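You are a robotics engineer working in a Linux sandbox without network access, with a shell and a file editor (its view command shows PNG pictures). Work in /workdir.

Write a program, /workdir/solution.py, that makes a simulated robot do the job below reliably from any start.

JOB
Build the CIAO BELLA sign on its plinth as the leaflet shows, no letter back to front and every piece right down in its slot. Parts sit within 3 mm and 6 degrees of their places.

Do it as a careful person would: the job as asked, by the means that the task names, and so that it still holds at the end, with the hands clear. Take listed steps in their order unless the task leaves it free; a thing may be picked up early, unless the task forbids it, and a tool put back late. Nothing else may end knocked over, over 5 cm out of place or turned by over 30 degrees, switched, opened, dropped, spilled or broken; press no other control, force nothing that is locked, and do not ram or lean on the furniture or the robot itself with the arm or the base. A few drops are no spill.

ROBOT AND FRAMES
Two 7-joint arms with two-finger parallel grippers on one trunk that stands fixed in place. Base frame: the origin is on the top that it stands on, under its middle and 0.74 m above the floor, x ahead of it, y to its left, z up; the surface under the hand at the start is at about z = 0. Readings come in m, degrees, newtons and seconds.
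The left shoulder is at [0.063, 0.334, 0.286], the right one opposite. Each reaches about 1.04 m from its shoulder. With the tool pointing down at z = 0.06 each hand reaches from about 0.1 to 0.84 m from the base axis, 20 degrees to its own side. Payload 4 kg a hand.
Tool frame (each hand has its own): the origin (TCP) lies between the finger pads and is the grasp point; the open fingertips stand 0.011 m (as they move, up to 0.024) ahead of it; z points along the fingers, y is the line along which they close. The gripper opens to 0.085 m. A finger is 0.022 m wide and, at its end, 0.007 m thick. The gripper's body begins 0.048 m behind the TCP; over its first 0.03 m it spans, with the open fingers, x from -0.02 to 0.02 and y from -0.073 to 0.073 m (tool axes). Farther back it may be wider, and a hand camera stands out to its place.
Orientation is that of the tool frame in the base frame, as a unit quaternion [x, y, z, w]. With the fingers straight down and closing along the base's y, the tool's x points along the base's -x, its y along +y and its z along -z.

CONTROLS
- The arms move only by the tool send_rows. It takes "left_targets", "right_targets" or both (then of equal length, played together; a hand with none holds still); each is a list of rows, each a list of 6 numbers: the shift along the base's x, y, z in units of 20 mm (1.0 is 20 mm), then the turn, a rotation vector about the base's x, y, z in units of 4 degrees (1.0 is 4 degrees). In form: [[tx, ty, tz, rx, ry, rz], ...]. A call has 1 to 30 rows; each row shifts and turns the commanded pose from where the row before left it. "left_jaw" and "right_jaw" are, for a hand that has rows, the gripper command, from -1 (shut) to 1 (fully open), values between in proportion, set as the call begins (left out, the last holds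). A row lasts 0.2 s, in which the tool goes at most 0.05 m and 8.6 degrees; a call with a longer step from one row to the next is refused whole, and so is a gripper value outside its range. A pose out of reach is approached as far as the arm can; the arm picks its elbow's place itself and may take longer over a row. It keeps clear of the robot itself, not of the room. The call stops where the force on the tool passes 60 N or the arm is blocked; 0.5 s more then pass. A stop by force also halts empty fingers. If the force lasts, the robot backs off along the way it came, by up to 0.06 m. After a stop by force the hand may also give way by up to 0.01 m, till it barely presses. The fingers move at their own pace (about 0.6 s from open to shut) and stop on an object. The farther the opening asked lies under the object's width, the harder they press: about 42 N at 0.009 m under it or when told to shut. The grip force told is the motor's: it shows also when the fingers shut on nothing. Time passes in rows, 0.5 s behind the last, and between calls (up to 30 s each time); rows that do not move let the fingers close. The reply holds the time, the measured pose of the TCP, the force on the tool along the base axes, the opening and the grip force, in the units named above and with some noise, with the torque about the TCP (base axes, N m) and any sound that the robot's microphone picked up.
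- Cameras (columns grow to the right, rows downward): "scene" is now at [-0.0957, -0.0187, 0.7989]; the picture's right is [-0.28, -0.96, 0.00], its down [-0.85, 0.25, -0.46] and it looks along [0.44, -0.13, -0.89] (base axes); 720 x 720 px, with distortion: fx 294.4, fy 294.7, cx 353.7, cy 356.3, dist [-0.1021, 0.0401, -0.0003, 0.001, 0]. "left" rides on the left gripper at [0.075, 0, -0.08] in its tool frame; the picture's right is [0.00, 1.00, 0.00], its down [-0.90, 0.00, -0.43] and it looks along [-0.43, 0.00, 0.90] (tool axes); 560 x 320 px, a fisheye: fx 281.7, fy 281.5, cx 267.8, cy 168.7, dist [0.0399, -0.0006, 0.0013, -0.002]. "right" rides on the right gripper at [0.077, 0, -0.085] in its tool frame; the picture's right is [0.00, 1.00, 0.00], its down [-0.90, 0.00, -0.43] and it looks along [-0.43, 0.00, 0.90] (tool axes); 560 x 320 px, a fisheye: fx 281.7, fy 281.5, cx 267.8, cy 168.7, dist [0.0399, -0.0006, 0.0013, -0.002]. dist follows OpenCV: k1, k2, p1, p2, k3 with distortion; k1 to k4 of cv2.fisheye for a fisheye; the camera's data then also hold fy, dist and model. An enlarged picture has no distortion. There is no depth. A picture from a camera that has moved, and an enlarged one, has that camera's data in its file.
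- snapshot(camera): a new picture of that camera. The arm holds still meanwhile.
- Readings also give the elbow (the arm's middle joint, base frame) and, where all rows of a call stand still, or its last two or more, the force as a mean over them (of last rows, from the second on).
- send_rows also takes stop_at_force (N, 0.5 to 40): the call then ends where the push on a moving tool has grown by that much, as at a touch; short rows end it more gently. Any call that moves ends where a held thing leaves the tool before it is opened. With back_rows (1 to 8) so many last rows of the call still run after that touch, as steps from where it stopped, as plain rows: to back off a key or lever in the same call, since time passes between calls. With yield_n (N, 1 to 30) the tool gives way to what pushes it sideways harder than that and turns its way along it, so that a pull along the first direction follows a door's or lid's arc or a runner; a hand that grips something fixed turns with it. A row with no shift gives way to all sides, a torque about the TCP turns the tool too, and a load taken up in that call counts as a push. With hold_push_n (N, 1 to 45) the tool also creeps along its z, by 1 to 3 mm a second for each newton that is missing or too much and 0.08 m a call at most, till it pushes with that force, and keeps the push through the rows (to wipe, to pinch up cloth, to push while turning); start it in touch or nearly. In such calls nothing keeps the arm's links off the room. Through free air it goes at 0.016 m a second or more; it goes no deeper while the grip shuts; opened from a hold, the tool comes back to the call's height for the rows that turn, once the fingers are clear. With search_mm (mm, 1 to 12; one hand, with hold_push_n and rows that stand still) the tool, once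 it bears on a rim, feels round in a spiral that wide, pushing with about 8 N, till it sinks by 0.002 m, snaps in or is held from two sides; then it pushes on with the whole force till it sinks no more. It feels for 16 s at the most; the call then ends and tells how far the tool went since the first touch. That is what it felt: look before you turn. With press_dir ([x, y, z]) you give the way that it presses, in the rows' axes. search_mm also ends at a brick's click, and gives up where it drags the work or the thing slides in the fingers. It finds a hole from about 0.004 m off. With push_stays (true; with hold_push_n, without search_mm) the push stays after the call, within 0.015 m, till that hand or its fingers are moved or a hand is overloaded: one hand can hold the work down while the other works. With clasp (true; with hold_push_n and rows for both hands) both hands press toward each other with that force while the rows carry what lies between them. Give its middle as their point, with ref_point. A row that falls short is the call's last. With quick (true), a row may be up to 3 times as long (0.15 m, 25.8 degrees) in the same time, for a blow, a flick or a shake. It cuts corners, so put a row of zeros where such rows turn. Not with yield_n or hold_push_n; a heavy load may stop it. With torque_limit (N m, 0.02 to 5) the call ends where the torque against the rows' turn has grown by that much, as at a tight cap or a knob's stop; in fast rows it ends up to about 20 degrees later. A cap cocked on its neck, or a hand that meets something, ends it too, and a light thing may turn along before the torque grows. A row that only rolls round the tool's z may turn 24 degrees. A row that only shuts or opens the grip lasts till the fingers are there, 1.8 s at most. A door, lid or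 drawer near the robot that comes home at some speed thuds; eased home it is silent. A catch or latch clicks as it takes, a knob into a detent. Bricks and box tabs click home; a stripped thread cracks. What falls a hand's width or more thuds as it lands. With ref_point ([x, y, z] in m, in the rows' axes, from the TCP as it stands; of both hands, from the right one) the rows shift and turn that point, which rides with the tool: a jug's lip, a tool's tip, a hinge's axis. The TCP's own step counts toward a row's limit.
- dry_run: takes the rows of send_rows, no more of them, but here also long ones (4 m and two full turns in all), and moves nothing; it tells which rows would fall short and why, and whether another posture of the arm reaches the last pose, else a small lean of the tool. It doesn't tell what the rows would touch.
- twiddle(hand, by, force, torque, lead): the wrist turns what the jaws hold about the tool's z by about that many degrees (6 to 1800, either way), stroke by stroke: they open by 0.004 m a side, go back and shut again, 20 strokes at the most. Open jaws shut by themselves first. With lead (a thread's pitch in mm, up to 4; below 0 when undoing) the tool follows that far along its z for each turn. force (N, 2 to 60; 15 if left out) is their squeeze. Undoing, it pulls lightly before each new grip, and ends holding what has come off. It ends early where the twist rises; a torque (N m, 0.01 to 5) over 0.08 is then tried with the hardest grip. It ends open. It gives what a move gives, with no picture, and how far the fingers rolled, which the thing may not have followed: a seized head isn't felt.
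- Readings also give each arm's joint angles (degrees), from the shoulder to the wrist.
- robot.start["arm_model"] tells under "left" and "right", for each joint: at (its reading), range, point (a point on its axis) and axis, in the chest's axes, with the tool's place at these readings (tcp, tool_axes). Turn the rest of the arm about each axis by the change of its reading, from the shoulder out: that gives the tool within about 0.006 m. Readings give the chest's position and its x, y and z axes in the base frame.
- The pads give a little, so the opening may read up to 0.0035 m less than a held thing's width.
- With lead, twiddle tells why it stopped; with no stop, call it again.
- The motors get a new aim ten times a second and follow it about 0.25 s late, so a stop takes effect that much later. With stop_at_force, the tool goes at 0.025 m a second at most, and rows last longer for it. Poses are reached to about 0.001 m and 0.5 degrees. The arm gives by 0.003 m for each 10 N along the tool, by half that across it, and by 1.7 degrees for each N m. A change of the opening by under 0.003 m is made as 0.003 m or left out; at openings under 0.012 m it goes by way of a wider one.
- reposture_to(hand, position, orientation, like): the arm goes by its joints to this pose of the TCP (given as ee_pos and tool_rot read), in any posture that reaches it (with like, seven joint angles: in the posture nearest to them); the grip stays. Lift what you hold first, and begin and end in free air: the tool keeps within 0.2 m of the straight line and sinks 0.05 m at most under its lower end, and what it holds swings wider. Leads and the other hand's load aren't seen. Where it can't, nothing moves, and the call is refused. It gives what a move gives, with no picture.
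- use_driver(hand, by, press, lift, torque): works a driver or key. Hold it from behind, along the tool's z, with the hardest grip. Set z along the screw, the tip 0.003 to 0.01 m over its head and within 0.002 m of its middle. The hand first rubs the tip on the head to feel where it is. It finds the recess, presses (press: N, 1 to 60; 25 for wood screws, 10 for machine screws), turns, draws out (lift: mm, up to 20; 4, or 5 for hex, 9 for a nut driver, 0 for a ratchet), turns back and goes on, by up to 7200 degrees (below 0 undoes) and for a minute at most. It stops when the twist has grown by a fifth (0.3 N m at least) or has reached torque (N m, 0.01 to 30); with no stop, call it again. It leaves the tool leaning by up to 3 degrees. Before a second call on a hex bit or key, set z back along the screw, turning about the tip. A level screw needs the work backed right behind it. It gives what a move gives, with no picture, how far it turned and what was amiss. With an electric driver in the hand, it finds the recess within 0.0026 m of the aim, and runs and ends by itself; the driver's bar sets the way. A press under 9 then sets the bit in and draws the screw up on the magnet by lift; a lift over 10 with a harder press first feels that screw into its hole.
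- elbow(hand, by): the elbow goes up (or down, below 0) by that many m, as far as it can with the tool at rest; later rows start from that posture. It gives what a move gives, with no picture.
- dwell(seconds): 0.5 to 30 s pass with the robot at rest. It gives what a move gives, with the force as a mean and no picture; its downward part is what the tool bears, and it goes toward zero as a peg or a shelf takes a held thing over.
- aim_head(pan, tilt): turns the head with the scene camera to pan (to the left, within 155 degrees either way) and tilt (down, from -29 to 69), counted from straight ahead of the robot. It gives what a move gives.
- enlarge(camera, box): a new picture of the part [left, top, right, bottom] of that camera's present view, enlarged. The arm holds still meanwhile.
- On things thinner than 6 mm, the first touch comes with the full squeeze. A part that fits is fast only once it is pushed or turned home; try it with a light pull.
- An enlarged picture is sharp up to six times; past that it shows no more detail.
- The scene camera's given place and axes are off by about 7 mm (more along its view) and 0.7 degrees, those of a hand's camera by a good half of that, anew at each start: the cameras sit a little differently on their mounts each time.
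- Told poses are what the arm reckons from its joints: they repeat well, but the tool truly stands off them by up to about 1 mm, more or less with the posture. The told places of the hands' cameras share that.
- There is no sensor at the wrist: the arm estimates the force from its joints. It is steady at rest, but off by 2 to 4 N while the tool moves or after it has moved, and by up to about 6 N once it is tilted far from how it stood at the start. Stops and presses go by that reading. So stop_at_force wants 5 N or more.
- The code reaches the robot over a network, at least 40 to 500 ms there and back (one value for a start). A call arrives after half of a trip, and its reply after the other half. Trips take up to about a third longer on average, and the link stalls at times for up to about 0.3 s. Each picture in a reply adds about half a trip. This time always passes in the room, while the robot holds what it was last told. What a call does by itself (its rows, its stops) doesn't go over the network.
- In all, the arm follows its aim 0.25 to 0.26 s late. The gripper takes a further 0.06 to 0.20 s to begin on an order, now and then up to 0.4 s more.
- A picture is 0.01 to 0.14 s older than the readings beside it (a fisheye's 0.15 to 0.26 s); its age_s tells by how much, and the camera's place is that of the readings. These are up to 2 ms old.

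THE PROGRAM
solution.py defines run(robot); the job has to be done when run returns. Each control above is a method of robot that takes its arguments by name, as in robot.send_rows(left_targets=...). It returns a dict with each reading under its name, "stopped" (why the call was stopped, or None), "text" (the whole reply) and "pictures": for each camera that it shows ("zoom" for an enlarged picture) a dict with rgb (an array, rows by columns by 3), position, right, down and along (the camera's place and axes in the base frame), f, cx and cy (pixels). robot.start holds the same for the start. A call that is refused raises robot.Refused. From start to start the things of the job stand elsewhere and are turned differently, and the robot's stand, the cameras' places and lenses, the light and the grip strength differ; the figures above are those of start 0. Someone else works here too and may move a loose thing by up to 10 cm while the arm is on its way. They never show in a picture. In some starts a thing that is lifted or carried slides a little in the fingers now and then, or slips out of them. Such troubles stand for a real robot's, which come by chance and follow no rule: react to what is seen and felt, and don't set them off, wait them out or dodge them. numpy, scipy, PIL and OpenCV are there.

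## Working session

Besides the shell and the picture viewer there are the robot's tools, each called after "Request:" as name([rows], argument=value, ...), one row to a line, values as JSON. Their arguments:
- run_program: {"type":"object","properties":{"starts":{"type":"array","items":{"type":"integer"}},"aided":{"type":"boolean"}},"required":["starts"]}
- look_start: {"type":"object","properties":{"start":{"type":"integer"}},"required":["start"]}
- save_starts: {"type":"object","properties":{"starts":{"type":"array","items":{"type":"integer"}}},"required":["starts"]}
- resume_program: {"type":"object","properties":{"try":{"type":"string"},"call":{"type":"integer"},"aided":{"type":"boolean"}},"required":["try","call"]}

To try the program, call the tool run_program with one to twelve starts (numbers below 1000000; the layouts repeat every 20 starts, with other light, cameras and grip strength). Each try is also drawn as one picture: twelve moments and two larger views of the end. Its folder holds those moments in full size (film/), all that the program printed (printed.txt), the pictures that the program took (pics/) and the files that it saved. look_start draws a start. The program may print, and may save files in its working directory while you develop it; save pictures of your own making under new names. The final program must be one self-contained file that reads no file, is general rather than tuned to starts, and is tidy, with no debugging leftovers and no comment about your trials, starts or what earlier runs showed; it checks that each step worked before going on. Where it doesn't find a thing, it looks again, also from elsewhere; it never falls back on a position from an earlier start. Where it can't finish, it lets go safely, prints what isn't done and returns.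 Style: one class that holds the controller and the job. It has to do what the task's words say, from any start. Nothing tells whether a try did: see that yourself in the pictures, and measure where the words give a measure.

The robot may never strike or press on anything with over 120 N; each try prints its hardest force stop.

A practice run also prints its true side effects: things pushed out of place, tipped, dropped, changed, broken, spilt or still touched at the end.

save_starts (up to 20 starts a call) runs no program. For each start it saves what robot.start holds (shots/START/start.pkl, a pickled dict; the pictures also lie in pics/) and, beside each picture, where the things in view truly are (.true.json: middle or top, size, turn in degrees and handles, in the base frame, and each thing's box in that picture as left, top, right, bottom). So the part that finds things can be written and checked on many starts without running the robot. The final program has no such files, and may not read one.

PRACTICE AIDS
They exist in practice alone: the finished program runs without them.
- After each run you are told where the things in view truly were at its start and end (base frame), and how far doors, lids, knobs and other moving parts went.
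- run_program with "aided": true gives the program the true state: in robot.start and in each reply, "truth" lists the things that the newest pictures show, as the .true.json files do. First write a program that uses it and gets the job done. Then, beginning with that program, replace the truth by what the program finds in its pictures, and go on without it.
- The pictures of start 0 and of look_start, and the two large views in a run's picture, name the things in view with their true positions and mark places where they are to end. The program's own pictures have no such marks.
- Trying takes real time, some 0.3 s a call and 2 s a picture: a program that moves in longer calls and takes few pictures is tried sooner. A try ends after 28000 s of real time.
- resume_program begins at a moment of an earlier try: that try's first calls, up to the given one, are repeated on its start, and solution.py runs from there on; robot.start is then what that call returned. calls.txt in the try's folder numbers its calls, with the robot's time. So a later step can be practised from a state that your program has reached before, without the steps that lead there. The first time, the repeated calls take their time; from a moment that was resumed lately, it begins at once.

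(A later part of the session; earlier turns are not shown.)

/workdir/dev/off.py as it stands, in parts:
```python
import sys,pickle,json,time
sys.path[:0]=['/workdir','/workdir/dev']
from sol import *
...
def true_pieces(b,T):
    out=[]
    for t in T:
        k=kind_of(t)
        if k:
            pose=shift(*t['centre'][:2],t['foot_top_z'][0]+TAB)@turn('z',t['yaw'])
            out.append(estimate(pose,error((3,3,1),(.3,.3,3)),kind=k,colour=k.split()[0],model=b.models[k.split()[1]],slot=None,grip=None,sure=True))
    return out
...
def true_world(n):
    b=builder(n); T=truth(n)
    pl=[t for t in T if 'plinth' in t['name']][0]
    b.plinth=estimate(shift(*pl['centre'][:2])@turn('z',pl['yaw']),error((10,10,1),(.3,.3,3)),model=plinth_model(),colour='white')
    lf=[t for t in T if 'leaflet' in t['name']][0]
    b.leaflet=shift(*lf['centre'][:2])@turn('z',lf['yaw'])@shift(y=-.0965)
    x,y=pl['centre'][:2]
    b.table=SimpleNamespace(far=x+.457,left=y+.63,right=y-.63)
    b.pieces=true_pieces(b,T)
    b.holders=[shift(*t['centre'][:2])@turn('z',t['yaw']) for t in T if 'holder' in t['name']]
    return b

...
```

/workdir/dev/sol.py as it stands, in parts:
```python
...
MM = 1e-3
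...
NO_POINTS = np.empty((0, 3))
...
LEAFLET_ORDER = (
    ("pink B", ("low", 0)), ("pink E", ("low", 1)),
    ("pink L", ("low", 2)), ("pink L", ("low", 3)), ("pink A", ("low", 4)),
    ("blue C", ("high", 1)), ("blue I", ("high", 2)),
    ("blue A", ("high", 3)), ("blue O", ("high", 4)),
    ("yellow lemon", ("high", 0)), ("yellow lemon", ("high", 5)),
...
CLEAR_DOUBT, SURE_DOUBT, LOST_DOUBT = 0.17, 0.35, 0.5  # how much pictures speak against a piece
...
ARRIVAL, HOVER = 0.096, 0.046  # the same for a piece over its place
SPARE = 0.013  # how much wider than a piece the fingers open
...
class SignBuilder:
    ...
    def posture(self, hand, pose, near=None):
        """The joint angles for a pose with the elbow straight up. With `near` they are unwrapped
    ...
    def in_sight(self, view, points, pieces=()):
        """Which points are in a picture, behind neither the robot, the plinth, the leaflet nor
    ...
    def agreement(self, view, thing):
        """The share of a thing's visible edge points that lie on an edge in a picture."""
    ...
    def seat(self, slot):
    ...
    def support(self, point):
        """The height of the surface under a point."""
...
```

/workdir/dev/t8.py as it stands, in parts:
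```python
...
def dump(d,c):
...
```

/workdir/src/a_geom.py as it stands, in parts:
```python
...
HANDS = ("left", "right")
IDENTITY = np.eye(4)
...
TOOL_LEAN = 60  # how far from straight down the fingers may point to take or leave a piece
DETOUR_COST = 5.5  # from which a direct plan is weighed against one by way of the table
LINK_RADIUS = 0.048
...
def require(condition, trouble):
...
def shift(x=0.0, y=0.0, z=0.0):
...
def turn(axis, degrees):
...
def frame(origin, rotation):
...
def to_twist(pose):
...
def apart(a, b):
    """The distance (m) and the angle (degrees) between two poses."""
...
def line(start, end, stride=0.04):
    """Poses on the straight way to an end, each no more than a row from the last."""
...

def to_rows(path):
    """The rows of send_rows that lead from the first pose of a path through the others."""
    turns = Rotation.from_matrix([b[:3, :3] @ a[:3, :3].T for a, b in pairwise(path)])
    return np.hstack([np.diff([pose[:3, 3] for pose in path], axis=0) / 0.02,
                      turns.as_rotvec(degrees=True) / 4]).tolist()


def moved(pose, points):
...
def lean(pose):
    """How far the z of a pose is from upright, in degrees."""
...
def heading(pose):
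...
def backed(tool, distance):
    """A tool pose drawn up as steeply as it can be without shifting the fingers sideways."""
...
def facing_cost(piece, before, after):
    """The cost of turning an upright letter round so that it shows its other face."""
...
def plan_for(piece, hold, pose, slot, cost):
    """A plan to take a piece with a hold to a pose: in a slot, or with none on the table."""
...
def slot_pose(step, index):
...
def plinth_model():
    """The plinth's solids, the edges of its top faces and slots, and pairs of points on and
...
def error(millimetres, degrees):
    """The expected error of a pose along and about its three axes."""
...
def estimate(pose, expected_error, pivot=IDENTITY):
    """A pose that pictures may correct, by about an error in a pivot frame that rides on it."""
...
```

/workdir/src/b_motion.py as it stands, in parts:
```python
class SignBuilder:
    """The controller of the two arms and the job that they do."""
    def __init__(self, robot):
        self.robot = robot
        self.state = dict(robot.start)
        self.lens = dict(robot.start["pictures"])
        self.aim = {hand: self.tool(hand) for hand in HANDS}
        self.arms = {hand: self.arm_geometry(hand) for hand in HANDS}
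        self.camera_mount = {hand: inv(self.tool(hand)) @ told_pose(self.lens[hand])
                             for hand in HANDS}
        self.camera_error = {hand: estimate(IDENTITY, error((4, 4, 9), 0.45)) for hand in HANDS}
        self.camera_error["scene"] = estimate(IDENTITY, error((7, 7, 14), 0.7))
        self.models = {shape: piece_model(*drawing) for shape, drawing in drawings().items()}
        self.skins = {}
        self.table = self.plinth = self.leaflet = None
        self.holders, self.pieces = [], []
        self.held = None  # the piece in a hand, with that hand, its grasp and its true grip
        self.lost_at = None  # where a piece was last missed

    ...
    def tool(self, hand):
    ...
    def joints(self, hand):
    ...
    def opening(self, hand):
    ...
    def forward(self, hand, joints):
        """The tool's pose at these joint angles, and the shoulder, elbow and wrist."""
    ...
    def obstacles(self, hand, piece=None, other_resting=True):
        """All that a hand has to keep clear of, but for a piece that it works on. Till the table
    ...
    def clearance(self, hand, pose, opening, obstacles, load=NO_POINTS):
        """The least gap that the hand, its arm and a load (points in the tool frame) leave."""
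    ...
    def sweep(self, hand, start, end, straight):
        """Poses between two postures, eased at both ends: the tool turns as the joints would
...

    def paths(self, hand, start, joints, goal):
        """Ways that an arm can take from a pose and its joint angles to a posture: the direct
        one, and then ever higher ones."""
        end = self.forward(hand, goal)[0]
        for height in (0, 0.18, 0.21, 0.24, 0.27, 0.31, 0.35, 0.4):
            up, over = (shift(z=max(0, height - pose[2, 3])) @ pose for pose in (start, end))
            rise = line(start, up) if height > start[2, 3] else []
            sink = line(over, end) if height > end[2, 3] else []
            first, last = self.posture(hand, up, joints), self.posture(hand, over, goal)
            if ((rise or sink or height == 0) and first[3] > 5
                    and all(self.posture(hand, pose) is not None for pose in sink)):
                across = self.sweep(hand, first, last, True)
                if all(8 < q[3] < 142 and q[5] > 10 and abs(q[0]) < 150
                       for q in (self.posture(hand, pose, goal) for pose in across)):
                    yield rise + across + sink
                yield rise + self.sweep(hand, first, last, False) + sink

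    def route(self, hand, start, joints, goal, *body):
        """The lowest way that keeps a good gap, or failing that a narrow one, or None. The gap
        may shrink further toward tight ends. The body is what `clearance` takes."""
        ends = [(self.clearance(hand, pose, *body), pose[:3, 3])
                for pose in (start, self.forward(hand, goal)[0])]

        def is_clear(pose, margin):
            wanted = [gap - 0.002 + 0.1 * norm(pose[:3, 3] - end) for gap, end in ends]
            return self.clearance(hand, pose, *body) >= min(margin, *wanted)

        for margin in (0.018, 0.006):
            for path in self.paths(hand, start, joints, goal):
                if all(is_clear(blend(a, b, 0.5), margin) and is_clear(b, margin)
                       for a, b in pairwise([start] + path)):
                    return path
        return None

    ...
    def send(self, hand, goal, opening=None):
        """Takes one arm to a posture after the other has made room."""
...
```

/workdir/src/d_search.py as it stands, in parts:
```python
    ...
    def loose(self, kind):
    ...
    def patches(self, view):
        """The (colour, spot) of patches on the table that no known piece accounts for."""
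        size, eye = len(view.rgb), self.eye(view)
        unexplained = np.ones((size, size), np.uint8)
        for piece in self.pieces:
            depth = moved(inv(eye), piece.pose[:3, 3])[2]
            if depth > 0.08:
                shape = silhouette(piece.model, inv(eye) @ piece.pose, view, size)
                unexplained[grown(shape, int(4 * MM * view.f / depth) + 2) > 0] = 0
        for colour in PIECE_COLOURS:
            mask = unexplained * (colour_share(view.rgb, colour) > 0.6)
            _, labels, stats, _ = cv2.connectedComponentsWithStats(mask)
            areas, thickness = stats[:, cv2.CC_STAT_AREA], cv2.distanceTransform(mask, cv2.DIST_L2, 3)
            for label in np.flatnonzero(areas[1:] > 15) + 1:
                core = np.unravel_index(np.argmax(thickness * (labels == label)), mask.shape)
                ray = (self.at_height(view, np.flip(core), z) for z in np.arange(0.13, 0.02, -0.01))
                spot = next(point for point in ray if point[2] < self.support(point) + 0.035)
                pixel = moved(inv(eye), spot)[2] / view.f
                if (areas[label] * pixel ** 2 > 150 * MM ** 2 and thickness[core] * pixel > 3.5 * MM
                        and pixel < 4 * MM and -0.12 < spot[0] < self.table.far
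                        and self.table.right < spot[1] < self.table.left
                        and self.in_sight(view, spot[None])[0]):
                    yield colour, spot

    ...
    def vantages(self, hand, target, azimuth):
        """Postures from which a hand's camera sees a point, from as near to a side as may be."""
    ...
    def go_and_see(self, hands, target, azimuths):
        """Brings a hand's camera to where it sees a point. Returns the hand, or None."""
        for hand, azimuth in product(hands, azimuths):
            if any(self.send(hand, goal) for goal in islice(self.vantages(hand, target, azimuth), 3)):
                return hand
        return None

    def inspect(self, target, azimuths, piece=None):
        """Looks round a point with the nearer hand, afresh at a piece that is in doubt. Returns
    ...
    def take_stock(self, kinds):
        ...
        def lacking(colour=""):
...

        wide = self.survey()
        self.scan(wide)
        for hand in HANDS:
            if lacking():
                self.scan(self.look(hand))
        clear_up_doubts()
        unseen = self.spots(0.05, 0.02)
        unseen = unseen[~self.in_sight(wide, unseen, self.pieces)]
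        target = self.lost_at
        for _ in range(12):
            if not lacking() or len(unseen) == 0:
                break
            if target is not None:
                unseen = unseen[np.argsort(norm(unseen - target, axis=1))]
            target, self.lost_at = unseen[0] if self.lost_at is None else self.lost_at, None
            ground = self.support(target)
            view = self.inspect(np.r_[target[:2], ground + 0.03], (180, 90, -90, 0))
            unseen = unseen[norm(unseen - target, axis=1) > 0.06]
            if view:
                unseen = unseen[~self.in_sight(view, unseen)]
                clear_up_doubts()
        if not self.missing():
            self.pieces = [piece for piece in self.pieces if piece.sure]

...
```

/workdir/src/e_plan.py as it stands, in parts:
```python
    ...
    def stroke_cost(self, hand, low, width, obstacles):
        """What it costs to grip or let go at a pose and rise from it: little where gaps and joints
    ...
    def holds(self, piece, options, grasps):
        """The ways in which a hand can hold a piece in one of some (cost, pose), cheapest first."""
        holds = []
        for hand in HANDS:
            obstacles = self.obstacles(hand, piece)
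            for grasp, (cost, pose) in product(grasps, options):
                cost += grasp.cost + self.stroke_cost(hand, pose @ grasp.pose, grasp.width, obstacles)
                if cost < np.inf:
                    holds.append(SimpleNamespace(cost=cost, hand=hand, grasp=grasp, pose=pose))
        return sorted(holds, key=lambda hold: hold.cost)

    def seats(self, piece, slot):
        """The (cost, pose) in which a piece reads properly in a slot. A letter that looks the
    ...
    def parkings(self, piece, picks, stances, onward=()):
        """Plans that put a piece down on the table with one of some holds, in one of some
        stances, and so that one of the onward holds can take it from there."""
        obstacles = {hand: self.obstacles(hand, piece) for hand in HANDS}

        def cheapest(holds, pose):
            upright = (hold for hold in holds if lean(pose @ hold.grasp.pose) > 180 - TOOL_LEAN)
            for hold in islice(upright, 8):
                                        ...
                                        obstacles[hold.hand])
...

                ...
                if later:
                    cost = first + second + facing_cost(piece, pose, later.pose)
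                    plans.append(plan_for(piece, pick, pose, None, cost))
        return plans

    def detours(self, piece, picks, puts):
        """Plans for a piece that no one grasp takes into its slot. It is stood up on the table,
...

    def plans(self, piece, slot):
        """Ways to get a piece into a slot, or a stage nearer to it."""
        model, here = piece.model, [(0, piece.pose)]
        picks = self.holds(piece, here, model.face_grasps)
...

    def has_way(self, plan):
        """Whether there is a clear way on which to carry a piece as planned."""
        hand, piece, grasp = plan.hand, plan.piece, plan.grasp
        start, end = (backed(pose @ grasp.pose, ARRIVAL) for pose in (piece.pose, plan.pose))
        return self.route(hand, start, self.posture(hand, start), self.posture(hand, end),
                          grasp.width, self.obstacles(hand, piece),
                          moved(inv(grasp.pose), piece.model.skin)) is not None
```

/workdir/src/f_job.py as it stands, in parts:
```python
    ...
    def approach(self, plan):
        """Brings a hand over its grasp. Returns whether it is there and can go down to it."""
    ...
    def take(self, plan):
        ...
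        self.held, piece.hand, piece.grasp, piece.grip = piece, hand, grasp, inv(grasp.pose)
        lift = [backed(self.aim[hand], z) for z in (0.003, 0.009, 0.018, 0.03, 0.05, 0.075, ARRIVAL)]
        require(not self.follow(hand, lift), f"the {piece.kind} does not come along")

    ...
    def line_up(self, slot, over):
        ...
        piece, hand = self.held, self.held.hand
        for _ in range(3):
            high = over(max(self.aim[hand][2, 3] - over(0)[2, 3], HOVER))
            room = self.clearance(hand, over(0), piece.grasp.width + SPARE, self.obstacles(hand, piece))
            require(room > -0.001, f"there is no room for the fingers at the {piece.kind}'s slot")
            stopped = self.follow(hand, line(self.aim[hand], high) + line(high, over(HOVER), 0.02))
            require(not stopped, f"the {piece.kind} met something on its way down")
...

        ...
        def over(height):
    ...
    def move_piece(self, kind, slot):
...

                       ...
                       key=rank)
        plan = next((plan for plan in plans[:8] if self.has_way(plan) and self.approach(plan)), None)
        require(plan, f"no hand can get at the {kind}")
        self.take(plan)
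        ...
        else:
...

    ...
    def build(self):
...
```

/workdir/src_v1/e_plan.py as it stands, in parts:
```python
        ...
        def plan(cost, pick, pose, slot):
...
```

```bash
cd /workdir && python3 - <<'E'
def sub(p,pairs):
    s=open(p).read()
    for a,b in pairs:
        assert s.count(a)==1,(p,a,s.count(a))
        s=s.replace(a,b)
    open(p,'w').write(s)
sub('src/d_search.py',[
('''        unseen = unseen[~self.in_sight(wide, unseen, self.pieces)]
        target = self.lost_at
        for _ in range(12):
            if not lacking() or len(unseen) == 0:
                break
            if target is not None:
                unseen = unseen[np.argsort(norm(unseen - target, axis=1))]
            target, self.lost_at = unseen[0] if self.lost_at is None else self.lost_at, None
            ground = self.support(target)
            view = self.inspect(np.r_[target[:2], ground + 0.03], (180, 90, -90, 0))
            unseen = unseen[norm(unseen - target, axis=1) > 0.06]
''','''        unseen = np.vstack([self.lost_at, unseen[~self.in_sight(wide, unseen, self.pieces)]])
        for _ in range(12):
            if not lacking() or len(unseen) == 0:
                break
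            target = np.r_[unseen[0, :2], self.support(unseen[0]) + 0.03]
            view = self.inspect(target, (180, 90, -90, 0))
            reach = norm((unseen - target)[:, :2], axis=1)
            unseen = unseen[np.argsort(reach)][np.sort(reach) > 0.06]
'''),
('''            areas, thickness = stats[:, cv2.CC_STAT_AREA], cv2.distanceTransform(mask, cv2.DIST_L2, 3)
''','''            areas = stats[:, cv2.CC_STAT_AREA]
            thickness = cv2.distanceTransform(mask, cv2.DIST_L2, 3)
'''),
('''            if any(self.send(hand, goal) for goal in islice(self.vantages(hand, target, azimuth), 3)):
''','''            goals = islice(self.vantages(hand, target, azimuth), 3)
            if any(self.send(hand, goal) for goal in goals):
''')])
sub('src/b_motion.py',[('self.lost_at = None','self.lost_at = NO_POINTS')])
sub('src/e_plan.py',[('''                cost += grasp.cost + self.stroke_cost(hand, pose @ grasp.pose, grasp.width, obstacles)
                if cost < np.inf:
                    holds.append(SimpleNamespace(cost=cost, hand=hand, grasp=grasp, pose=pose))
''','''                cost += self.stroke_cost(hand, pose @ grasp.pose, grasp.width, obstacles)
                if cost < np.inf:
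                    holds.append(SimpleNamespace(cost=cost + grasp.cost, hand=hand, grasp=grasp,
                                                 pose=pose))
''')])
sub('src/f_job.py',[('''        lift = [backed(self.aim[hand], z) for z in (0.003, 0.009, 0.018, 0.03, 0.05, 0.075, ARRIVAL)]
''','''        lift = [backed(self.aim[hand], z * MM) for z in (3, 9, 18, 30, 50, 75, 96)]
'''),
('''        for _ in range(3):
            high = over(max(self.aim[hand][2, 3] - over(0)[2, 3], HOVER))
            room = self.clearance(hand, over(0), piece.grasp.width + SPARE, self.obstacles(hand, piece))
            require(room > -0.001, f"there is no room for the fingers at the {piece.kind}'s slot")
''','''        opening, obstacles = piece.grasp.width + SPARE, self.obstacles(hand, piece)
        for _ in range(3):
            require(self.clearance(hand, over(0), opening, obstacles) > -0.001,
                    f"there is no room for the fingers at the {piece.kind}'s slot")
            high = over(max(self.aim[hand][2, 3] - over(0)[2, 3], HOVER))
'''),
('''        plan = next((plan for plan in plans[:8] if self.has_way(plan) and self.approach(plan)), None)
''','''        plan = next(filter(self.approach, filter(self.has_way, plans[:8])), None)
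''')])
sub('dev/off.py',[('''            out.append(estimate(pose,error((3,3,1),(.3,.3,3)),kind=k,colour=k.split()[0],model=b.models[k.split()[1]],slot=None,grip=None,sure=True))''',
'''            out.append(SimpleNamespace(**vars(estimate(pose,error((3,3,1),(.3,.3,3)))),kind=k,colour=k.split()[0],model=b.models[k.split()[1]],slot=None,sure=True))'''),
('''b.plinth=estimate(shift(*pl['centre'][:2])@turn('z',pl['yaw']),error((10,10,1),(.3,.3,3)),model=plinth_model(),colour='white')''',
'''b.plinth=SimpleNamespace(**vars(estimate(shift(*pl['centre'][:2])@turn('z',pl['yaw']),error((10,10,1),(.3,.3,3)))),model=plinth_model(),colour='white')''')])
E
cat > dev/harness.py <<'E'


# ---------------------------------------------------------------- development harness
import pickle as _pk, time as _time, os as _os, functools as _ft, traceback as _tb, random as _rnd
np.set_printoptions(precision=3, suppress=True, linewidth=170)
_os.makedirs('dbg', exist_ok=True)
_S = SimpleNamespace(b=None, n=0, t0=_time.time(), calls=0, cpu0=_time.process_time(), views=[], rgb={}, truth=None, limit=4000)
def _log(*a): print('[%d %.0fs]' % (_S.calls, _S.b.state.get('clock', 0)), *a, flush=True)
def _p(pose): return '(%.1f %.1f %.1f h%.1f l%.1f)' % (*(pose[:3, 3] * 1e3), heading(pose), lean(pose))
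def _pc(p): return '%s%s %s d%.2f s%.2f' % (p.kind, '' if p.sure else '?', _p(p.pose), getattr(p, 'doubt', -1), getattr(p, 'shown', -1))
class _Abort(Exception): pass
class _Robot:
    def __init__(s, r): s._r = r; s.start = r.start; s.Refused = r.Refused
    def __getattr__(s, name):
        def call(**k):
            _S.calls += 1
            if _S.b and _S.b.state['clock'] > _S.limit: raise _Abort('time limit of the harness')
            try: r = getattr(s._r, name)(**k)
            except s.Refused as e: _log('REFUSED', name, e); raise
            if name == 'dry_run' and 'fall short' in r['text']: _log('dry', r['text'][:260])
            if r.get('stopped') and 'changed by as much' not in r['stopped']: _log('stop:', r['stopped'][:110])
            if 'truth' in r: _S.truth = r['truth']
            return r
        return call
def _dump(b, tag, **more):
    _S.n += 1
    d = {k: v for k, v in vars(b).items() if k not in ('robot', 'skins', 'models', 'arms')}
    d['state'] = {k: v for k, v in b.state.items() if k != 'pictures'}
    d['lens'] = {c: {k: v for k, v in l.items() if k != 'rgb'} for c, l in b.lens.items()}
    models = {id(m): s for s, m in b.models.items()}
    class P(_pk.Pickler):
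        def persistent_id(s, o):
            if id(o) in models: return ('model', models[id(o)])
            if isinstance(o, np.ndarray) and o.ndim == 3 and id(o) in _S.rgb: return ('rgb', _S.rgb[id(o)][0])
            for v in _S.views:
                if o is v.grey: return ('grey', _S.rgb[id(v.rgb)][0])
    with open('dbg/%03d_%s.pkl' % (_S.n, tag), 'wb') as f: P(f).dump((d, more))
def _wrap(name):
    def deco(f):
        old = getattr(SignBuilder, name)
        setattr(SignBuilder, name, lambda self, *a, **k: f(self, _ft.partial(old, self, *a, **k), *a, **k))
    return deco
@_wrap('look')
def _(b, go, *a, **k):
    v = go(); v.call = _S.calls; name = 'v%03d' % _S.calls
    cv2.imwrite('dbg/%s.png' % name, v.rgb[..., ::-1].round().astype(np.uint8))
    _S.rgb[id(v.rgb)] = (name, v.rgb); _S.views = _S.views[-8:] + [v]
    for key in [k for k in _S.rgb if not any(id(w.rgb) == k for w in _S.views)]: del _S.rgb[key]
    _dump(b, 'look%03d' % _S.calls, view=v, truth=_S.truth)
    return v
@_wrap('recognise')
def _(b, go, view, spot, kinds, att):
    r = sorted(go(), key=lambda p: p.doubt)
    if r and (r[0].doubt > CLEAR_DOUBT or att != 'upright'): _log('  rec', att, view.camera, view.call, spot, ' | '.join('%s h%.0f l%.0f d%.2f' % (p.kind, heading(p.pose), lean(p.pose), p.doubt) for p in r[:3]))
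    return r
@_wrap('identify')
def _(b, go, view, *a):
    old = list(b.pieces); go(); new = [p for p in b.pieces if not any(p is o for o in old)]
    _log('  +', view.camera, *[_pc(p) + ' %s' % (p.slot or '',) for p in new])
    if new and not (new[0].sure and lean(new[0].pose) < 3): _dump(b, 'ident', piece=new[0], views=[view], args=a)
@_wrap('forget')
def _(b, go, p):
    if p is not None: _log('  forget', _pc(p))
    go()
@_wrap('anywhere')
def _(b, go, view, pairs, *a):
    r = go(); _S.any = getattr(_S, 'any', []) + ['%s %.2f' % (_p(r[0]), r[1])]; return r
@_wrap('survey')
def _(b, go):
    _S.any = []
    try: return go()
    finally: _log('survey', *_S.any)
@_wrap('inspect')
def _(b, go, target, *a):
    _log('inspect', target); return go()
@_wrap('calibrate')
def _(b, go):
    _log('table', b.table, 'plinth', _p(b.plinth.pose)); go()
    _log('calibrated', _p(b.plinth.pose), *['%s %s' % (c, (to_twist(e.pose) * 1e3).round(1)) for c, e in b.camera_error.items()])
    V = _S.views[-8:]; _log('   ', *['%s %.2f' % (v.camera[0], b.agreement(v, b.plinth)) for v in V]); _dump(b, 'cal', views=V)
@_wrap('plans')
def _(b, go, piece, slot):
    t = _time.process_time(); r = go()
    if not r or _time.process_time() - t > 4: _log('plans', len(r), 'cpu %.0f' % (_time.process_time() - t), _pc(piece)); _dump(b, 'plans', piece=piece, slot=slot, views=_S.views[-1:])
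    return r
@_wrap('has_way')
def _(b, go, plan):
    r = go()
    if not r: _log('no way', plan.hand)
    return r
@_wrap('approach')
def _(b, go, plan):
    r = go(); _log('APPROACH', r, _pc(plan.piece), plan.hand, 'lean %.0f w%.0f cost %.1f' % (180 - lean(plan.piece.pose @ plan.grasp.pose), plan.grasp.width * 1e3, plan.cost), plan.slot or _p(plan.pose), b.joints(plan.hand).round()); return r
@_wrap('travel')
def _(b, go, hand, goal, *a):
    r = go()
    if not r: _log('travel failed', hand, goal.round(), b.joints(hand).round(), _p(b.tool(hand))); _dump(b, 'travel', hand=hand, goal=goal, views=_S.views[-1:])
    return r
@_wrap('reposture')
def _(b, go, hand, goal):
    q = b.joints(hand); r = go(); _log('reposture', hand, r, q.round(), '->', goal.round()); return r
@_wrap('sight_loose')
def _(b, go, hand, piece):
    old = piece.pose
    try: go()
    finally: _log('  loose', _pc(piece), 'moved', (to_twist(inv(old) @ piece.pose)[:3] * 1e3).round(1)); _dump(b, 'loose', piece=piece, views=_S.views[-1:], old=old)
@_wrap('sight_held')
def _(b, go, slot=None):
    piece = b.held; hand = piece.hand; old = piece.grip; pl = b.plinth.pose
    try: return go()
    finally:
        d = to_twist(inv(old) @ inv(b.tool(hand)) @ piece.pose); t = ''
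        if slot:
            t = 'in slot %s plinth moved %s agree %s' % (_p(inv(b.seat(slot)) @ piece.pose), (to_twist(inv(pl @ slot_pose(*slot)) @ b.seat(slot))[:3] * 1e3).round(1), np.round([b.agreement(v, b.plinth) for v in _S.views[-2:]], 2))
        _log('  held d%.2f slid' % getattr(piece, 'doubt', -1), (d[:3] * 1e3).round(1), np.degrees(d[3:]).round(1), t); _dump(b, 'held', piece=piece, views=_S.views[-1 - bool(slot):], slot=slot, hand=hand, old=old)
@_wrap('follow')
def _(b, go, hand, path, opening=None, **o):
    t = b.state['clock']; r = go()
    if (o and (r or 'hold_push_n' in o or o['stop_at_force'] != 10)) or opening == 0: _log('  follow', *o.values(), 'STOP' * bool(r), 'off', ((b.tool(hand) - path[-1])[:3, 3] * 1e3).round(1), 'F', b.state[hand + '_ft_force'], 'w', b.opening(hand), b.state[hand + '_finger_force'], '%.1fs' % (b.state['clock'] - t))
    return r
@_wrap('check_sign')
def _(b, go):
    go(); slots = {s for _, s in LEAFLET_ORDER}
    for p in b.pieces:
        s = min(slots, key=lambda s: apart(b.seat(s), p.pose)[0]); _log('  check', p.kind, p.slot, _p(inv(b.seat(s)) @ p.pose), 'd%.2f s%.2f' % (p.doubt, p.shown))
    _dump(b, 'check', views=_S.views[-1:])
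def experiment(b): b.build()
def run(robot):
    b = _S.b = SignBuilder(_Robot(robot))
    try: experiment(b)
    except Exception: print(_tb.format_exc()[-900:])
    _log('real %.0f s, cpu %.0f s' % (_time.time() - _S.t0, _time.process_time() - _S.cpu0))
E
cat > dev/t2.py <<'E'
from off import *
for n in map(int,sys.argv[1:]):
    b=true_world(n); t=time.time(); out=[]
    b.lens['scene']['position']=[-.0957,0,.8]
    for kind,slot in LEAFLET_ORDER:
        for stage in range(3):
            P=b.loose(kind)
            pl=sorted((q for p in P for q in b.plans(p,slot)),key=lambda q:q.cost)
            k=next((k for k,q in enumerate(pl[:8]) if b.has_way(q)),None)
            if k is None: out.append(kind+' NONE(%d)'%len(pl)); break
            q=pl[k]; p=q.piece; tilt=180-lean(q.grasp.pose)
            out.append('%s:%s%d%s/%.1f'%(kind.split()[1][:2],q.hand[0],round(tilt),'e'*int(q.grasp.width>.03),q.cost)+'!'*k+('' if q.slot else '>(%.2f %.2f %d l%d)'%(*q.pose[:2,3],heading(q.pose),lean(q.pose))))
            p.slot=q.slot; p.pose=q.pose
            if q.slot: break
    print(n,'%.0fs'%(time.time()-t),' '.join(out),flush=True)
E
./build.sh; awk 'length>100 {print FILENAME": "FNR": "length}' src/*.py; cd dev; export OPENBLAS_NUM_THREADS=1; (python3 t2.py 0 1 2 3 4 5 6 7 8 9 > /tmp/p1.txt 2>&1 & python3 t2.py 10 11 12 13 14 15 16 17 18 19 > /tmp/p2.txt 2>&1; wait); cat /tmp/p1.txt /tmp/p2.txt
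```

```text
0 17s B:r12/3.2 E:l0/1.4 L:l0/1.6 L:r32/3.2>(0.14 -0.13 29 l0) L:l0/1.5 A:r0/4.1>(0.42 -0.57 -90 l0) A:r12/3.4 C:l0/1.1 I:r22/2.3 A:l0/1.4 O:r0/1.4 le:r0/1.2 le:r0/1.1
1 19s B:r52/4.3>(0.42 -0.34 -59 l0) B:r0/1.6 E:r0/2.4 L:l0/1.7 L:r0/2.0 A:r32/3.7>(0.42 -0.34 -90 l0) A:r0/1.9 C:r12/1.7 I:l12/2.3 A:l42/4.3>(0.38 0.42 -59 l0) A:l0/1.2 O:r32/4.1 le:l0/1.1 le:r0/1.3
2 14s B:r0/1.8 E:r0/1.8 L:r0/1.3 L:l0/1.6 A:r0/2.0 C:l0/1.0 I:r0/1.6 A:l0/1.8 O:r12/1.9 le:l0/1.2 le:r0/1.8
3 16s B:r0/1.6 E:r0/1.3 L:l0/1.5 L:r0/2.0 A:r12/3.5 C:l0/1.0 I:r0/1.0 A:r0/1.3 O:r0/1.2 le:r12/1.6 le:r42/3.7
4 24s B:r52/3.9>(0.38 -0.35 90 l0) B:r0/1.6 E:l22/5.3 L:l0/1.7 L:r0/2.0 A:r32/4.6>(0.38 -0.35 -59 l0) A:l12/3.1 C:r0/1.4 I:r42/5.0>(0.38 -0.35 -90 l0) I:r0/1.1 A:l42/4.4>(0.26 0.25 -149 l0) A:r0/1.3 O:l52/3.3>(0.22 0.33 -59 l0) O:r0/1.5 le:l0/1.2 le:r0/1.4
5 16s B:l0/2.2 E:l0/2.1 L:l0/1.3 L:r0/1.3 A:r0/1.5 C:l0/0.9 I:l0/1.3 A:l0/1.4 O:l0/1.8 le:l0/1.3 le:r12/2.1
6 21s B:r0/1.9 E:l0/1.4 L:l0/1.6 L:r0/3.2>(0.14 0.06 59 l0) L:l0/1.9 A:r0/4.3>(0.42 -0.34 -59 l0) A:l12/3.4 C:r0/1.0 I:r0/1.8 A:r0/1.8 O:r0/1.8 le:r0/1.2 le:r45e/5.3>(0.42 -0.46 0 l0) le:r0/1.5
7 16s B:l12/4.3 E:r22/5.0 L:r0/2.0 L:r0/2.5 A:r12/3.7 C:r0/1.5 I:r32/3.4 A:l32/3.8 O:l42/3.6>(0.22 0.25 -90 l0) O:r0/1.3 le:l0/1.1 le:l0/1.7
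8 14s B:l12/3.9 E:l22/4.1 L:r0/1.6 L:l0/2.1 A:l0/1.7 C:l0/0.9 I:l0/1.1 A:l0/1.1 O:l0/1.1 le:l0/1.4 le:l22/1.6
9 14s B:r0/2.2 E:r0/1.7 L:r0/1.3 L:l0/1.6 A:r0/1.9 C:l0/1.0 I:r0/1.8 A:r12/1.9 O:r0/1.4 le:r0/1.2 le:r0/1.2
10 14s B:r0/1.6 E:r0/1.5 L:r0/1.4 L:l0/2.1 A:r0/2.3 C:r0/1.2 I:r0/1.1 A:r12/1.9 O:r0/1.4 le:l0/1.0 le:r12/1.7
11 18s B:l0/2.2 E:r0/1.7 L:r0/1.4 L:r12/4.0 A:r0/1.3 C:r12/2.1 I:l0/1.3 A:l32/3.5 O:l45e/4.0>(0.22 0.31 -59 l0) O:r0/1.4 le:l0/1.2 le:r0/1.1
12 21s B:r52/4.6>(0.38 -0.25 -90 l0) B:r0/1.6 E:l0/1.9 L:l0/1.4 L:l0/1.5 A:l12/3.1 C:l0/0.9 I:l12/1.9 A:l0/1.6 O:l0/1.8 le:r12/2.7 yellow lemon NONE(5)
13 15s B:l0/2.5 E:l22/4.1 L:l0/1.5 L:l0/1.8 A:r0/2.1 C:l0/1.5 I:l0/1.2 A:l0/1.6 O:l0/2.1 le:l0/1.1 le:l0/1.1
14 17s B:r22/5.2 E:l22/5.5 L:r0/2.0 L:l12/3.4 A:r12/4.1 C:r0/1.2 I:r32/3.5 A:l55/5.4>(0.26 0.20 -120 l0) A:r0/1.2 O:l52/3.3>(0.22 0.20 -120 l0) O:r0/1.5 le:l0/0.9 le:r52/3.8
15 14s B:l0/2.3 E:l52/5.3>(0.14 0.19 119 l0) E:r0/1.5 L:l0/1.6 L:l0/2.4 A:r0/2.0 C:l22/2.3 I:l0/1.3 A:l22/2.3 O:l22/3.3 le:l0/0.9 le:r0/0.9
16 15s B:l12/3.6 E:l22/4.5 L:r0/1.6 L:l0/2.3 A:r0/1.7 C:l0/1.4 I:l0/1.1 A:l0/1.3 O:l0/1.8 le:l0/1.1 le:l0/1.1
17 12s B:l0/2.2 E:r0/2.5 L:l0/1.6 L:l0/2.2 A:r0/2.6 C:l0/1.7 I:l0/1.3 A:l0/2.1 O:r12/2.0 le:l0/0.9 le:l0/1.2
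18 16s B:l0/3.5 E:l0/1.9 L:l0/1.4 L:l0/1.5 A:r0/2.1 C:l0/0.9 I:l0/1.3 A:l0/1.4 O:l0/1.7 le:r0/1.5 le:l42/3.5>(0.14 0.19 119 l0) le:r0/1.2
19 16s B:r0/2.4 E:l0/1.5 L:r0/1.3 L:l0/1.6 A:r0/1.9 C:l0/1.0 I:r0/1.8 A:l0/1.3 O:l0/1.5 le:r0/1.3 le:r42/3.2
```

```bash
cd /workdir/dev && export OPENBLAS_NUM_THREADS=1; cat > t10.py <<'E'
from off import *
for n in map(int,sys.argv[1:]):
    b=true_world(n)
    b.lens['scene']['position']=[-.0957,0,.8]
    for kind,slot in LEAFLET_ORDER:
        P=b.loose(kind)
        pl=sorted((q for p in P for q in b.plans(p,slot)),key=lambda q:q.cost)
        q=pl[0]; p=q.piece
        if not q.slot or not b.has_way(q):
            print(n,kind,p.pose[:3,3],heading(p.pose).round(),'plinth',b.plinth.pose[:2,3])
            for r in [r for r in pl if r.slot][:3]+[r for r in pl if not r.slot][:1]:
                o=b.obstacles(r.hand,r.piece)
                print('   ',r.hand,r.slot,'tilt %.0f'%np.degrees(np.arcsin(r.grasp.pose[2,0])),'cost %.1f'%r.cost,'g %.1f'%r.grasp.cost,'face',facing_cost(r.piece,r.piece.pose,r.pose),[('%.1f'%(1e3*b.clearance(r.hand,x@r.grasp.pose,r.grasp.width+SPARE,o)),b.posture(r.hand,x@r.grasp.pose).round().tolist()) for x in (r.piece.pose,r.pose)],b.has_way(r))
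        p.slot=slot; p.pose=b.seat(slot)
E
python3 t10.py 1 7 11 12 15 2>&1 | sed 's/\.0,/,/g'
```

```text
1 pink B [ 0.19  -0.354  0.022] -101.0 plinth [ 0.258 -0.01 ]
    right None tilt -52 cost 4.3 g 1.7 face 0 [('13.1', [-73, 46, 0, 138, -30, 48, 3.0]), ('29.0', [-25, 57, 0, 88, -27, 83, -20.0])] True
1 pink A [ 0.251 -0.434  0.022] -101.0 plinth [ 0.258 -0.01 ]
    right ('low', 4) tilt -12 cost 7.1 g 0.4 face 4 [('29.8', [-44, 21, 0, 141, -23, 26, -36.0]), ('5.4', [59, 25, 0, 129, 10, 37, 22.0])] True
    right ('low', 4) tilt 12 cost 7.9 g 0.4 face 4 [('29.8', [-44, 21, 0, 141, -23, 26, 144.0]), ('5.4', [59, 25, 0, 129, 10, 37, -158.0])] True
    right None tilt -32 cost 3.7 g 1.1 face 0 [('27.8', [-60, 33, 0, 131, -29, 45, -15.0]), ('30.0', [-27, 39, 0, 115, -39, 49, -32.0])] True
1 blue A [0.183 0.375 0.022] -82.0 plinth [ 0.258 -0.01 ]
    left None tilt -42 cost 4.3 g 2.1 face 0 [('27.6', [-70, 38, 0, 139, -26, 45, -2.0]), ('30.0', [-52, 41, 0, 126, -56, 49, -17.0])] True
7 blue O [0.192 0.316 0.022] -91.0 plinth [ 0.258 -0.06 ]
    left None tilt -42 cost 3.6 g 1.4 face 0 [('30.0', [61, 37, 0, 141, 29, 44, 1.0]), ('23.0', [61, 40, 0, 128, 24, 53, 7.0])] True
11 blue O [0.183 0.372 0.022] -67.0 plinth [0.308 0.04 ]
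    left None tilt -45 cost 4.0 g 2.0 face 0 [('14.5', [-22, 49, 0, 122, -1, 55, -0.0]), ('8.5', [-15, 50, 0, 120, -13, 55, -3.0])] True
12 pink B [ 0.193 -0.295  0.022] -78.0 plinth [0.308 0.04 ]
    right None tilt -52 cost 4.6 g 1.7 face 0 [('7.2', [-48, 46, 0, 139, -31, 48, 3.0]), ('30.0', [-28, 48, 0, 123, -57, 57, -10.0])] True
12 yellow lemon [0.211 0.391 0.016] 98.0 plinth [0.308 0.04 ]
    right ('high', 5) tilt 12 cost 4.0 g 0.6 face 0 [('14.0', [76, 64, 0, 46, -5, 59, 24.0]), ('13.8', [30, 18, 0, 125, -20, 32, 76.0])] False
    right ('high', 5) tilt 12 cost 4.1 g 0.6 face 0 [('14.0', [76, 64, 0, 46, -5, 59, 24.0]), ('9.6', [47, 26, 0, 110, 10, 53, -143.0])] False
    right ('high', 5) tilt -12 cost 4.8 g 0.6 face 0 [('14.0', [76, 64, 0, 46, -5, 59, -156.0]), ('13.8', [30, 18, 0, 125, -20, 32, -104.0])] False
15 pink E [0.203 0.349 0.022] 83.0 plinth [0.308 0.04 ]
    left None tilt -52 cost 5.3 g 2.6 face 0 [('21.4', [65, 46, 0, 141, 35, 46, -5.0]), ('30.0', [60, 50, 0, 112, -0, 70, -0.0])] True
```

```bash
mkdir -p /tmp/v1 && cd /tmp/v1 && cat /workdir/src_v1/[a-z]_*.py > sol.py && sed -e "s#sys.path\[:0\]=\['/workdir','/workdir/dev'\]#sys.path[:0]=['/tmp/v1','/workdir']#" /workdir/dev/off.py > off.py && sed -i 's/slot=None,sure=True/slot=None,grip=None,sure=True/' off.py && cat > t2.py <<'E'
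from off import *
for n in map(int,sys.argv[1:]):
    b=true_world(n); t=time.time(); out=[]
    for kind,step,index in LEAFLET_ORDER:
        for stage in range(3):
            P=b.loose(kind)
            pl=sorted((q for p in P for q in b.plans(p,(step,index))),key=lambda q:q.cost)
            if not pl: out.append(kind+' NONE'); break
            q=pl[0]; p=q.piece; tilt=np.degrees(np.arcsin(q.grasp.pose[2,0]))
            out.append('%s:%s%+d%s/%.1f'%(kind.split()[1][:2],q.hand[0],-round(tilt),'e'*int(q.grasp.width>.03),q.cost)+('' if q.slot else '>(%.2f %.2f %d)'%(*q.pose[:2,3],heading(q.pose))))
            p.slot=q.slot; p.pose=q.pose
            if q.slot: break
    print(n,'%.0fs'%(time.time()-t),' '.join(out),flush=True)
E
OPENBLAS_NUM_THREADS=1 python3 t2.py 1 7 12 15
```

```text
1 13s B:r+42/3.7>(0.42 -0.34 -90) B:r+0/0.8 E:r+12/1.8 L:l+0/1.0 L:r+0/1.3 A:l+22/4.4 C:r+12/1.5 I:l+12/1.8 A:l+52/3.7>(0.42 -0.34 -30) A:r+0/0.7 O:r+32/3.5 le:l+0/0.9 le:r+0/1.0
7 15s B:l-12/3.3 E:r+22/3.2 L:r+0/1.3 L:r+0/1.9 A:r+12/2.6 C:r+0/1.2 I:r+32/3.0 A:l+32/2.8 O:l+52/3.5>(0.26 0.25 -30) O:r+0/0.9 le:l+0/0.8 le:r+0/1.1
12 19s B:r+42/3.8>(0.46 -0.17 90) B:r+0/1.0 E:l+0/1.3 L:l+0/0.7 L:l+0/1.0 A:l-12/2.2 C:l+0/0.7 I:l-12/1.5 A:l+0/1.2 O:l+0/1.4 le:r+12/1.9 le:r-12/3.6
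15 15s B:l+0/1.5 E:l+52/3.9>(0.14 0.19 119) E:r+0/1.0 L:l+0/1.0 L:l+0/1.6 A:r+0/1.4 C:l+12/2.0 I:l+0/1.0 A:l+22/1.4 O:l+32/2.0 le:l+0/0.7 le:r+0/0.7
```

```bash
cd /workdir && cat > dev/ed.py <<'E'
def sub(p,*pairs):
    p='/workdir/'+p
    s=open(p).read()
    for a,b in pairs:
        assert s.count(a)==1,(p,a,s.count(a))
        s=s.replace(a,b)
    open(p,'w').write(s)
def between(p,a,b,new):
    p='/workdir/'+p
    s=open(p).read(); assert s.count(a)==1,(a,s.count(a))
    i=s.index(a); j=s.index(b,i+1) if b else len(s)
    open(p,'w').write(s[:i]+new+s[j:])
E
cd dev && python3 - <<'E'
from ed import *
between('src/b_motion.py','    def paths(','    def route(','''    def paths(self, hand, start, joints, goal):
        """Ways that an arm can take from a pose and its joint angles to a posture: the direct
        one, then ever higher ones, then such as keep farther from the trunk."""
        end = self.forward(hand, goal)[0]
        for ahead, height in product((0, 0.1), (0, 0.18, 0.21, 0.24, 0.27, 0.31, 0.35, 0.4)):
            rise, fall = (way_out(pose, height, ahead) for pose in (start, end))
            first, last = self.posture(hand, rise[-1], joints), self.posture(hand, fall[-1], goal)
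            if (not 0 < height < min(start[2, 3], end[2, 3]) and first[3] > 5
                    and all(self.posture(hand, pose) is not None for pose in fall[1:])):
                across = self.sweep(hand, first, last, True)
                if all(8 < q[3] < 142 and q[5] > 10 and abs(q[0]) < 150
                       for q in (self.posture(hand, pose, goal) for pose in across)):
                    yield rise[1:] + across + fall[:-1][::-1]
                yield rise[1:] + self.sweep(hand, first, last, False) + fall[:-1][::-1]

''')
sub('src/a_geom.py',('def to_rows(path):','''def way_out(pose, height, ahead):
    """Poses from one up to a height and then, if it is near the robot, ahead by a distance."""
    path = [pose]
    if pose[2, 3] < height:
        path += line(pose, shift(z=height - pose[2, 3]) @ pose)
    if ahead and pose[0, 3] < 0.3:
        path += line(path[-1], shift(ahead) @ path[-1])
    return path


def to_rows(path):'''),('DETOUR_COST = 5.5  # from which a direct plan is weighed against one by way of the table','DETOUR_COST = 5.0  # the least that a plan by way of the table costs'))
between('src/e_plan.py','    def plans(',None,'''    def has_way(self, plan):
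        """Whether there is a clear way on which to carry a piece as planned."""
        hand, piece, grasp = plan.hand, plan.piece, plan.grasp
        start, end = (backed(pose @ grasp.pose, ARRIVAL) for pose in (piece.pose, plan.pose))
        return self.route(hand, start, self.posture(hand, start), self.posture(hand, end),
                          grasp.width, self.obstacles(hand, piece),
                          moved(inv(grasp.pose), piece.model.skin)) is not None

    def best(self, plans):
        """The cheapest few of some plans that can be carried out."""
        cheap = sorted(plans, key=lambda plan: plan.cost)[:10]
        return list(islice(filter(self.has_way, cheap), 3))

    def plans(self, piece, slot):
        """Ways to get a piece into a slot, or a stage nearer to it."""
        model, here = piece.model, [(0, piece.pose)]
        picks = self.holds(piece, here, model.face_grasps)
        puts = self.holds(piece, self.seats(piece, slot), model.face_grasps)
        plans = self.best(
            plan_for(piece, pick, put.pose, slot, pick.cost + put.cost - put.grasp.cost)
            for pick, put in product(picks, puts)
            if pick.hand == put.hand and pick.grasp is put.grasp)
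        if puts and all(plan.cost > DETOUR_COST for plan in plans):
            picks += self.holds(piece, here, model.other_grasps)
            picks.sort(key=lambda hold: hold.cost)
            plans += self.best(self.parkings(piece, picks, [IDENTITY], puts))
        if puts and not plans:
            righting = [SimpleNamespace(cost=grasp.cost, hand=hand, grasp=grasp, pose=IDENTITY)
                        for grasp, hand in product(model.other_grasps, HANDS)]
            flat = [turn("x", 90), turn("x", -90)]
            askew = [frame((0, 0, 0), piece.pose[:3, :3]) @ turn("x", angle) for angle in (25, -25)]
            plans = (self.best(self.parkings(piece, picks, flat, righting, IDENTITY))
                     or self.best(self.parkings(piece, picks, askew)))
        return plans
''')
between('src/e_plan.py','    def detours(','    def has_way','')
sub('src/f_job.py',('plan = next(filter(self.approach, filter(self.has_way, plans[:8])), None)','plan = next(filter(self.approach, plans), None)'))
sub('src/e_plan.py',('''                        for grasp, hand in product(model.other_grasps, HANDS)]
''','''                        for grasp, hand in product(model.other_grasps, HANDS)
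                        if lean(grasp.pose) > 180 - TOOL_LEAN]
'''),(', righting, IDENTITY))',', righting))'),
('''                    cost = first + second + facing_cost(piece, pose, later.pose)
''','''                    cost = 1.5 + first + second + facing_cost(piece, pose, later.pose)
'''),
('''        """Ways to get a piece into a slot, or a stage nearer to it."""
''','''        """Ways to get a piece into a slot. Where no one grasp does that well, it is stood on the
        table, or else laid where it can be stood up, or else toppled there."""
'''))
sub('dev/t2.py',("k=next((k for k,q in enumerate(pl[:8]) if b.has_way(q)),None)","k=0 if pl else None"))
E
cd .. && ./build.sh; awk 'length>100 {print FILENAME": "FNR": "length}' src/*.py; cd dev; export OPENBLAS_NUM_THREADS=1; (python3 t2.py 0 1 4 6 7 > /tmp/p1.txt 2>&1 & python3 t2.py 11 12 14 15 18 > /tmp/p2.txt 2>&1; wait); cat /tmp/p1.txt /tmp/p2.txt
```

```text
0 28s B:r12/3.2 E:l0/1.4 L:l0/1.6 L:r32/4.7>(0.14 -0.13 29 l0) L:l0/1.5 A:r0/5.6>(0.42 -0.57 -90 l0) A:r12/3.4 C:l0/1.1 I:r22/2.3 A:l0/1.4 O:r0/1.4 le:r0/1.2 le:r0/1.1
1 31s B:r52/5.8>(0.42 -0.34 -59 l0) B:r0/1.6 E:r0/2.4 L:l0/1.7 L:r0/2.0 A:r32/5.2>(0.42 -0.34 -90 l0) A:r0/1.9 C:r12/1.7 I:l12/2.3 A:l42/5.8>(0.38 0.42 -59 l0) A:l0/1.2 O:r32/4.1 le:l0/1.1 le:r0/1.3
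4 39s B:r52/5.4>(0.38 -0.35 90 l0) B:r0/1.6 E:l22/5.1>(0.34 0.21 119 l0) E:l0/1.4 L:l0/1.7 L:r0/2.0 A:r32/6.1>(0.38 -0.35 -59 l0) A:l12/3.1 C:r0/1.4 I:r42/6.5>(0.38 -0.35 -90 l0) I:r0/1.1 A:l42/5.9>(0.26 0.25 -149 l0) A:r0/1.3 O:l52/4.8>(0.22 0.33 -59 l0) O:r0/1.5 le:l0/1.2 le:r0/1.4
6 32s B:r0/1.9 E:l0/1.4 L:l0/1.6 L:r0/4.7>(0.14 0.06 59 l0) L:l0/1.9 A:r0/5.8>(0.42 -0.34 -59 l0) A:l12/3.4 C:r0/1.0 I:r0/1.8 A:r0/1.8 O:r0/1.8 le:r0/1.2 le:r45e/6.8>(0.42 -0.46 0 l0) le:r0/1.5
7 34s B:l12/4.3 E:r12/4.6>(0.42 0.13 29 l0) E:l0/1.3 L:r0/2.0 L:r0/2.5 A:r12/3.7 C:r0/1.5 I:r32/3.4 A:l32/3.8 O:l42/5.1>(0.22 0.25 -90 l0) O:r0/1.3 le:l0/1.1 le:l0/1.7
11 34s B:l0/2.2 E:r0/1.7 L:r0/1.4 L:r12/4.0 A:r0/1.3 C:r12/2.1 I:l0/1.3 A:l32/3.5 O:l45e/5.5>(0.22 0.31 -59 l0) O:r0/1.4 le:l0/1.2 le:r0/1.1
12 27s B:r52/6.1>(0.38 -0.25 -90 l0) B:r0/1.6 E:l0/1.9 L:l0/1.4 L:l0/1.5 A:l12/3.1 C:l0/0.9 I:l12/1.9 A:l0/1.6 O:l0/1.8 le:r12/2.7 le:r12/4.0
14 34s B:r32/4.6>(0.42 -0.36 -59 l0) B:r0/1.5 E:r12/4.3>(0.14 0.16 119 l0) E:r0/1.4 L:r0/2.0 L:l12/3.4 A:r12/4.1 C:r0/1.2 I:r32/3.5 A:l55/6.9>(0.26 0.20 -120 l0) A:r0/1.2 O:l52/4.8>(0.22 0.20 -120 l0) O:r0/1.5 le:l0/0.9 le:r52/3.8
15 28s B:l0/2.3 E:l52/6.8>(0.14 0.19 119 l0) E:r0/1.5 L:l0/1.6 L:l0/2.4 A:r0/2.0 C:l22/2.3 I:l0/1.3 A:l22/2.3 O:l22/3.3 le:l0/0.9 le:r0/0.9
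18 32s B:l0/3.5 E:l0/1.9 L:l0/1.4 L:l0/1.5 A:r0/2.1 C:l0/0.9 I:l0/1.3 A:l0/1.4 O:l0/1.7 le:r0/1.5 le:l42/5.0>(0.14 0.19 119 l0) le:r0/1.2
```

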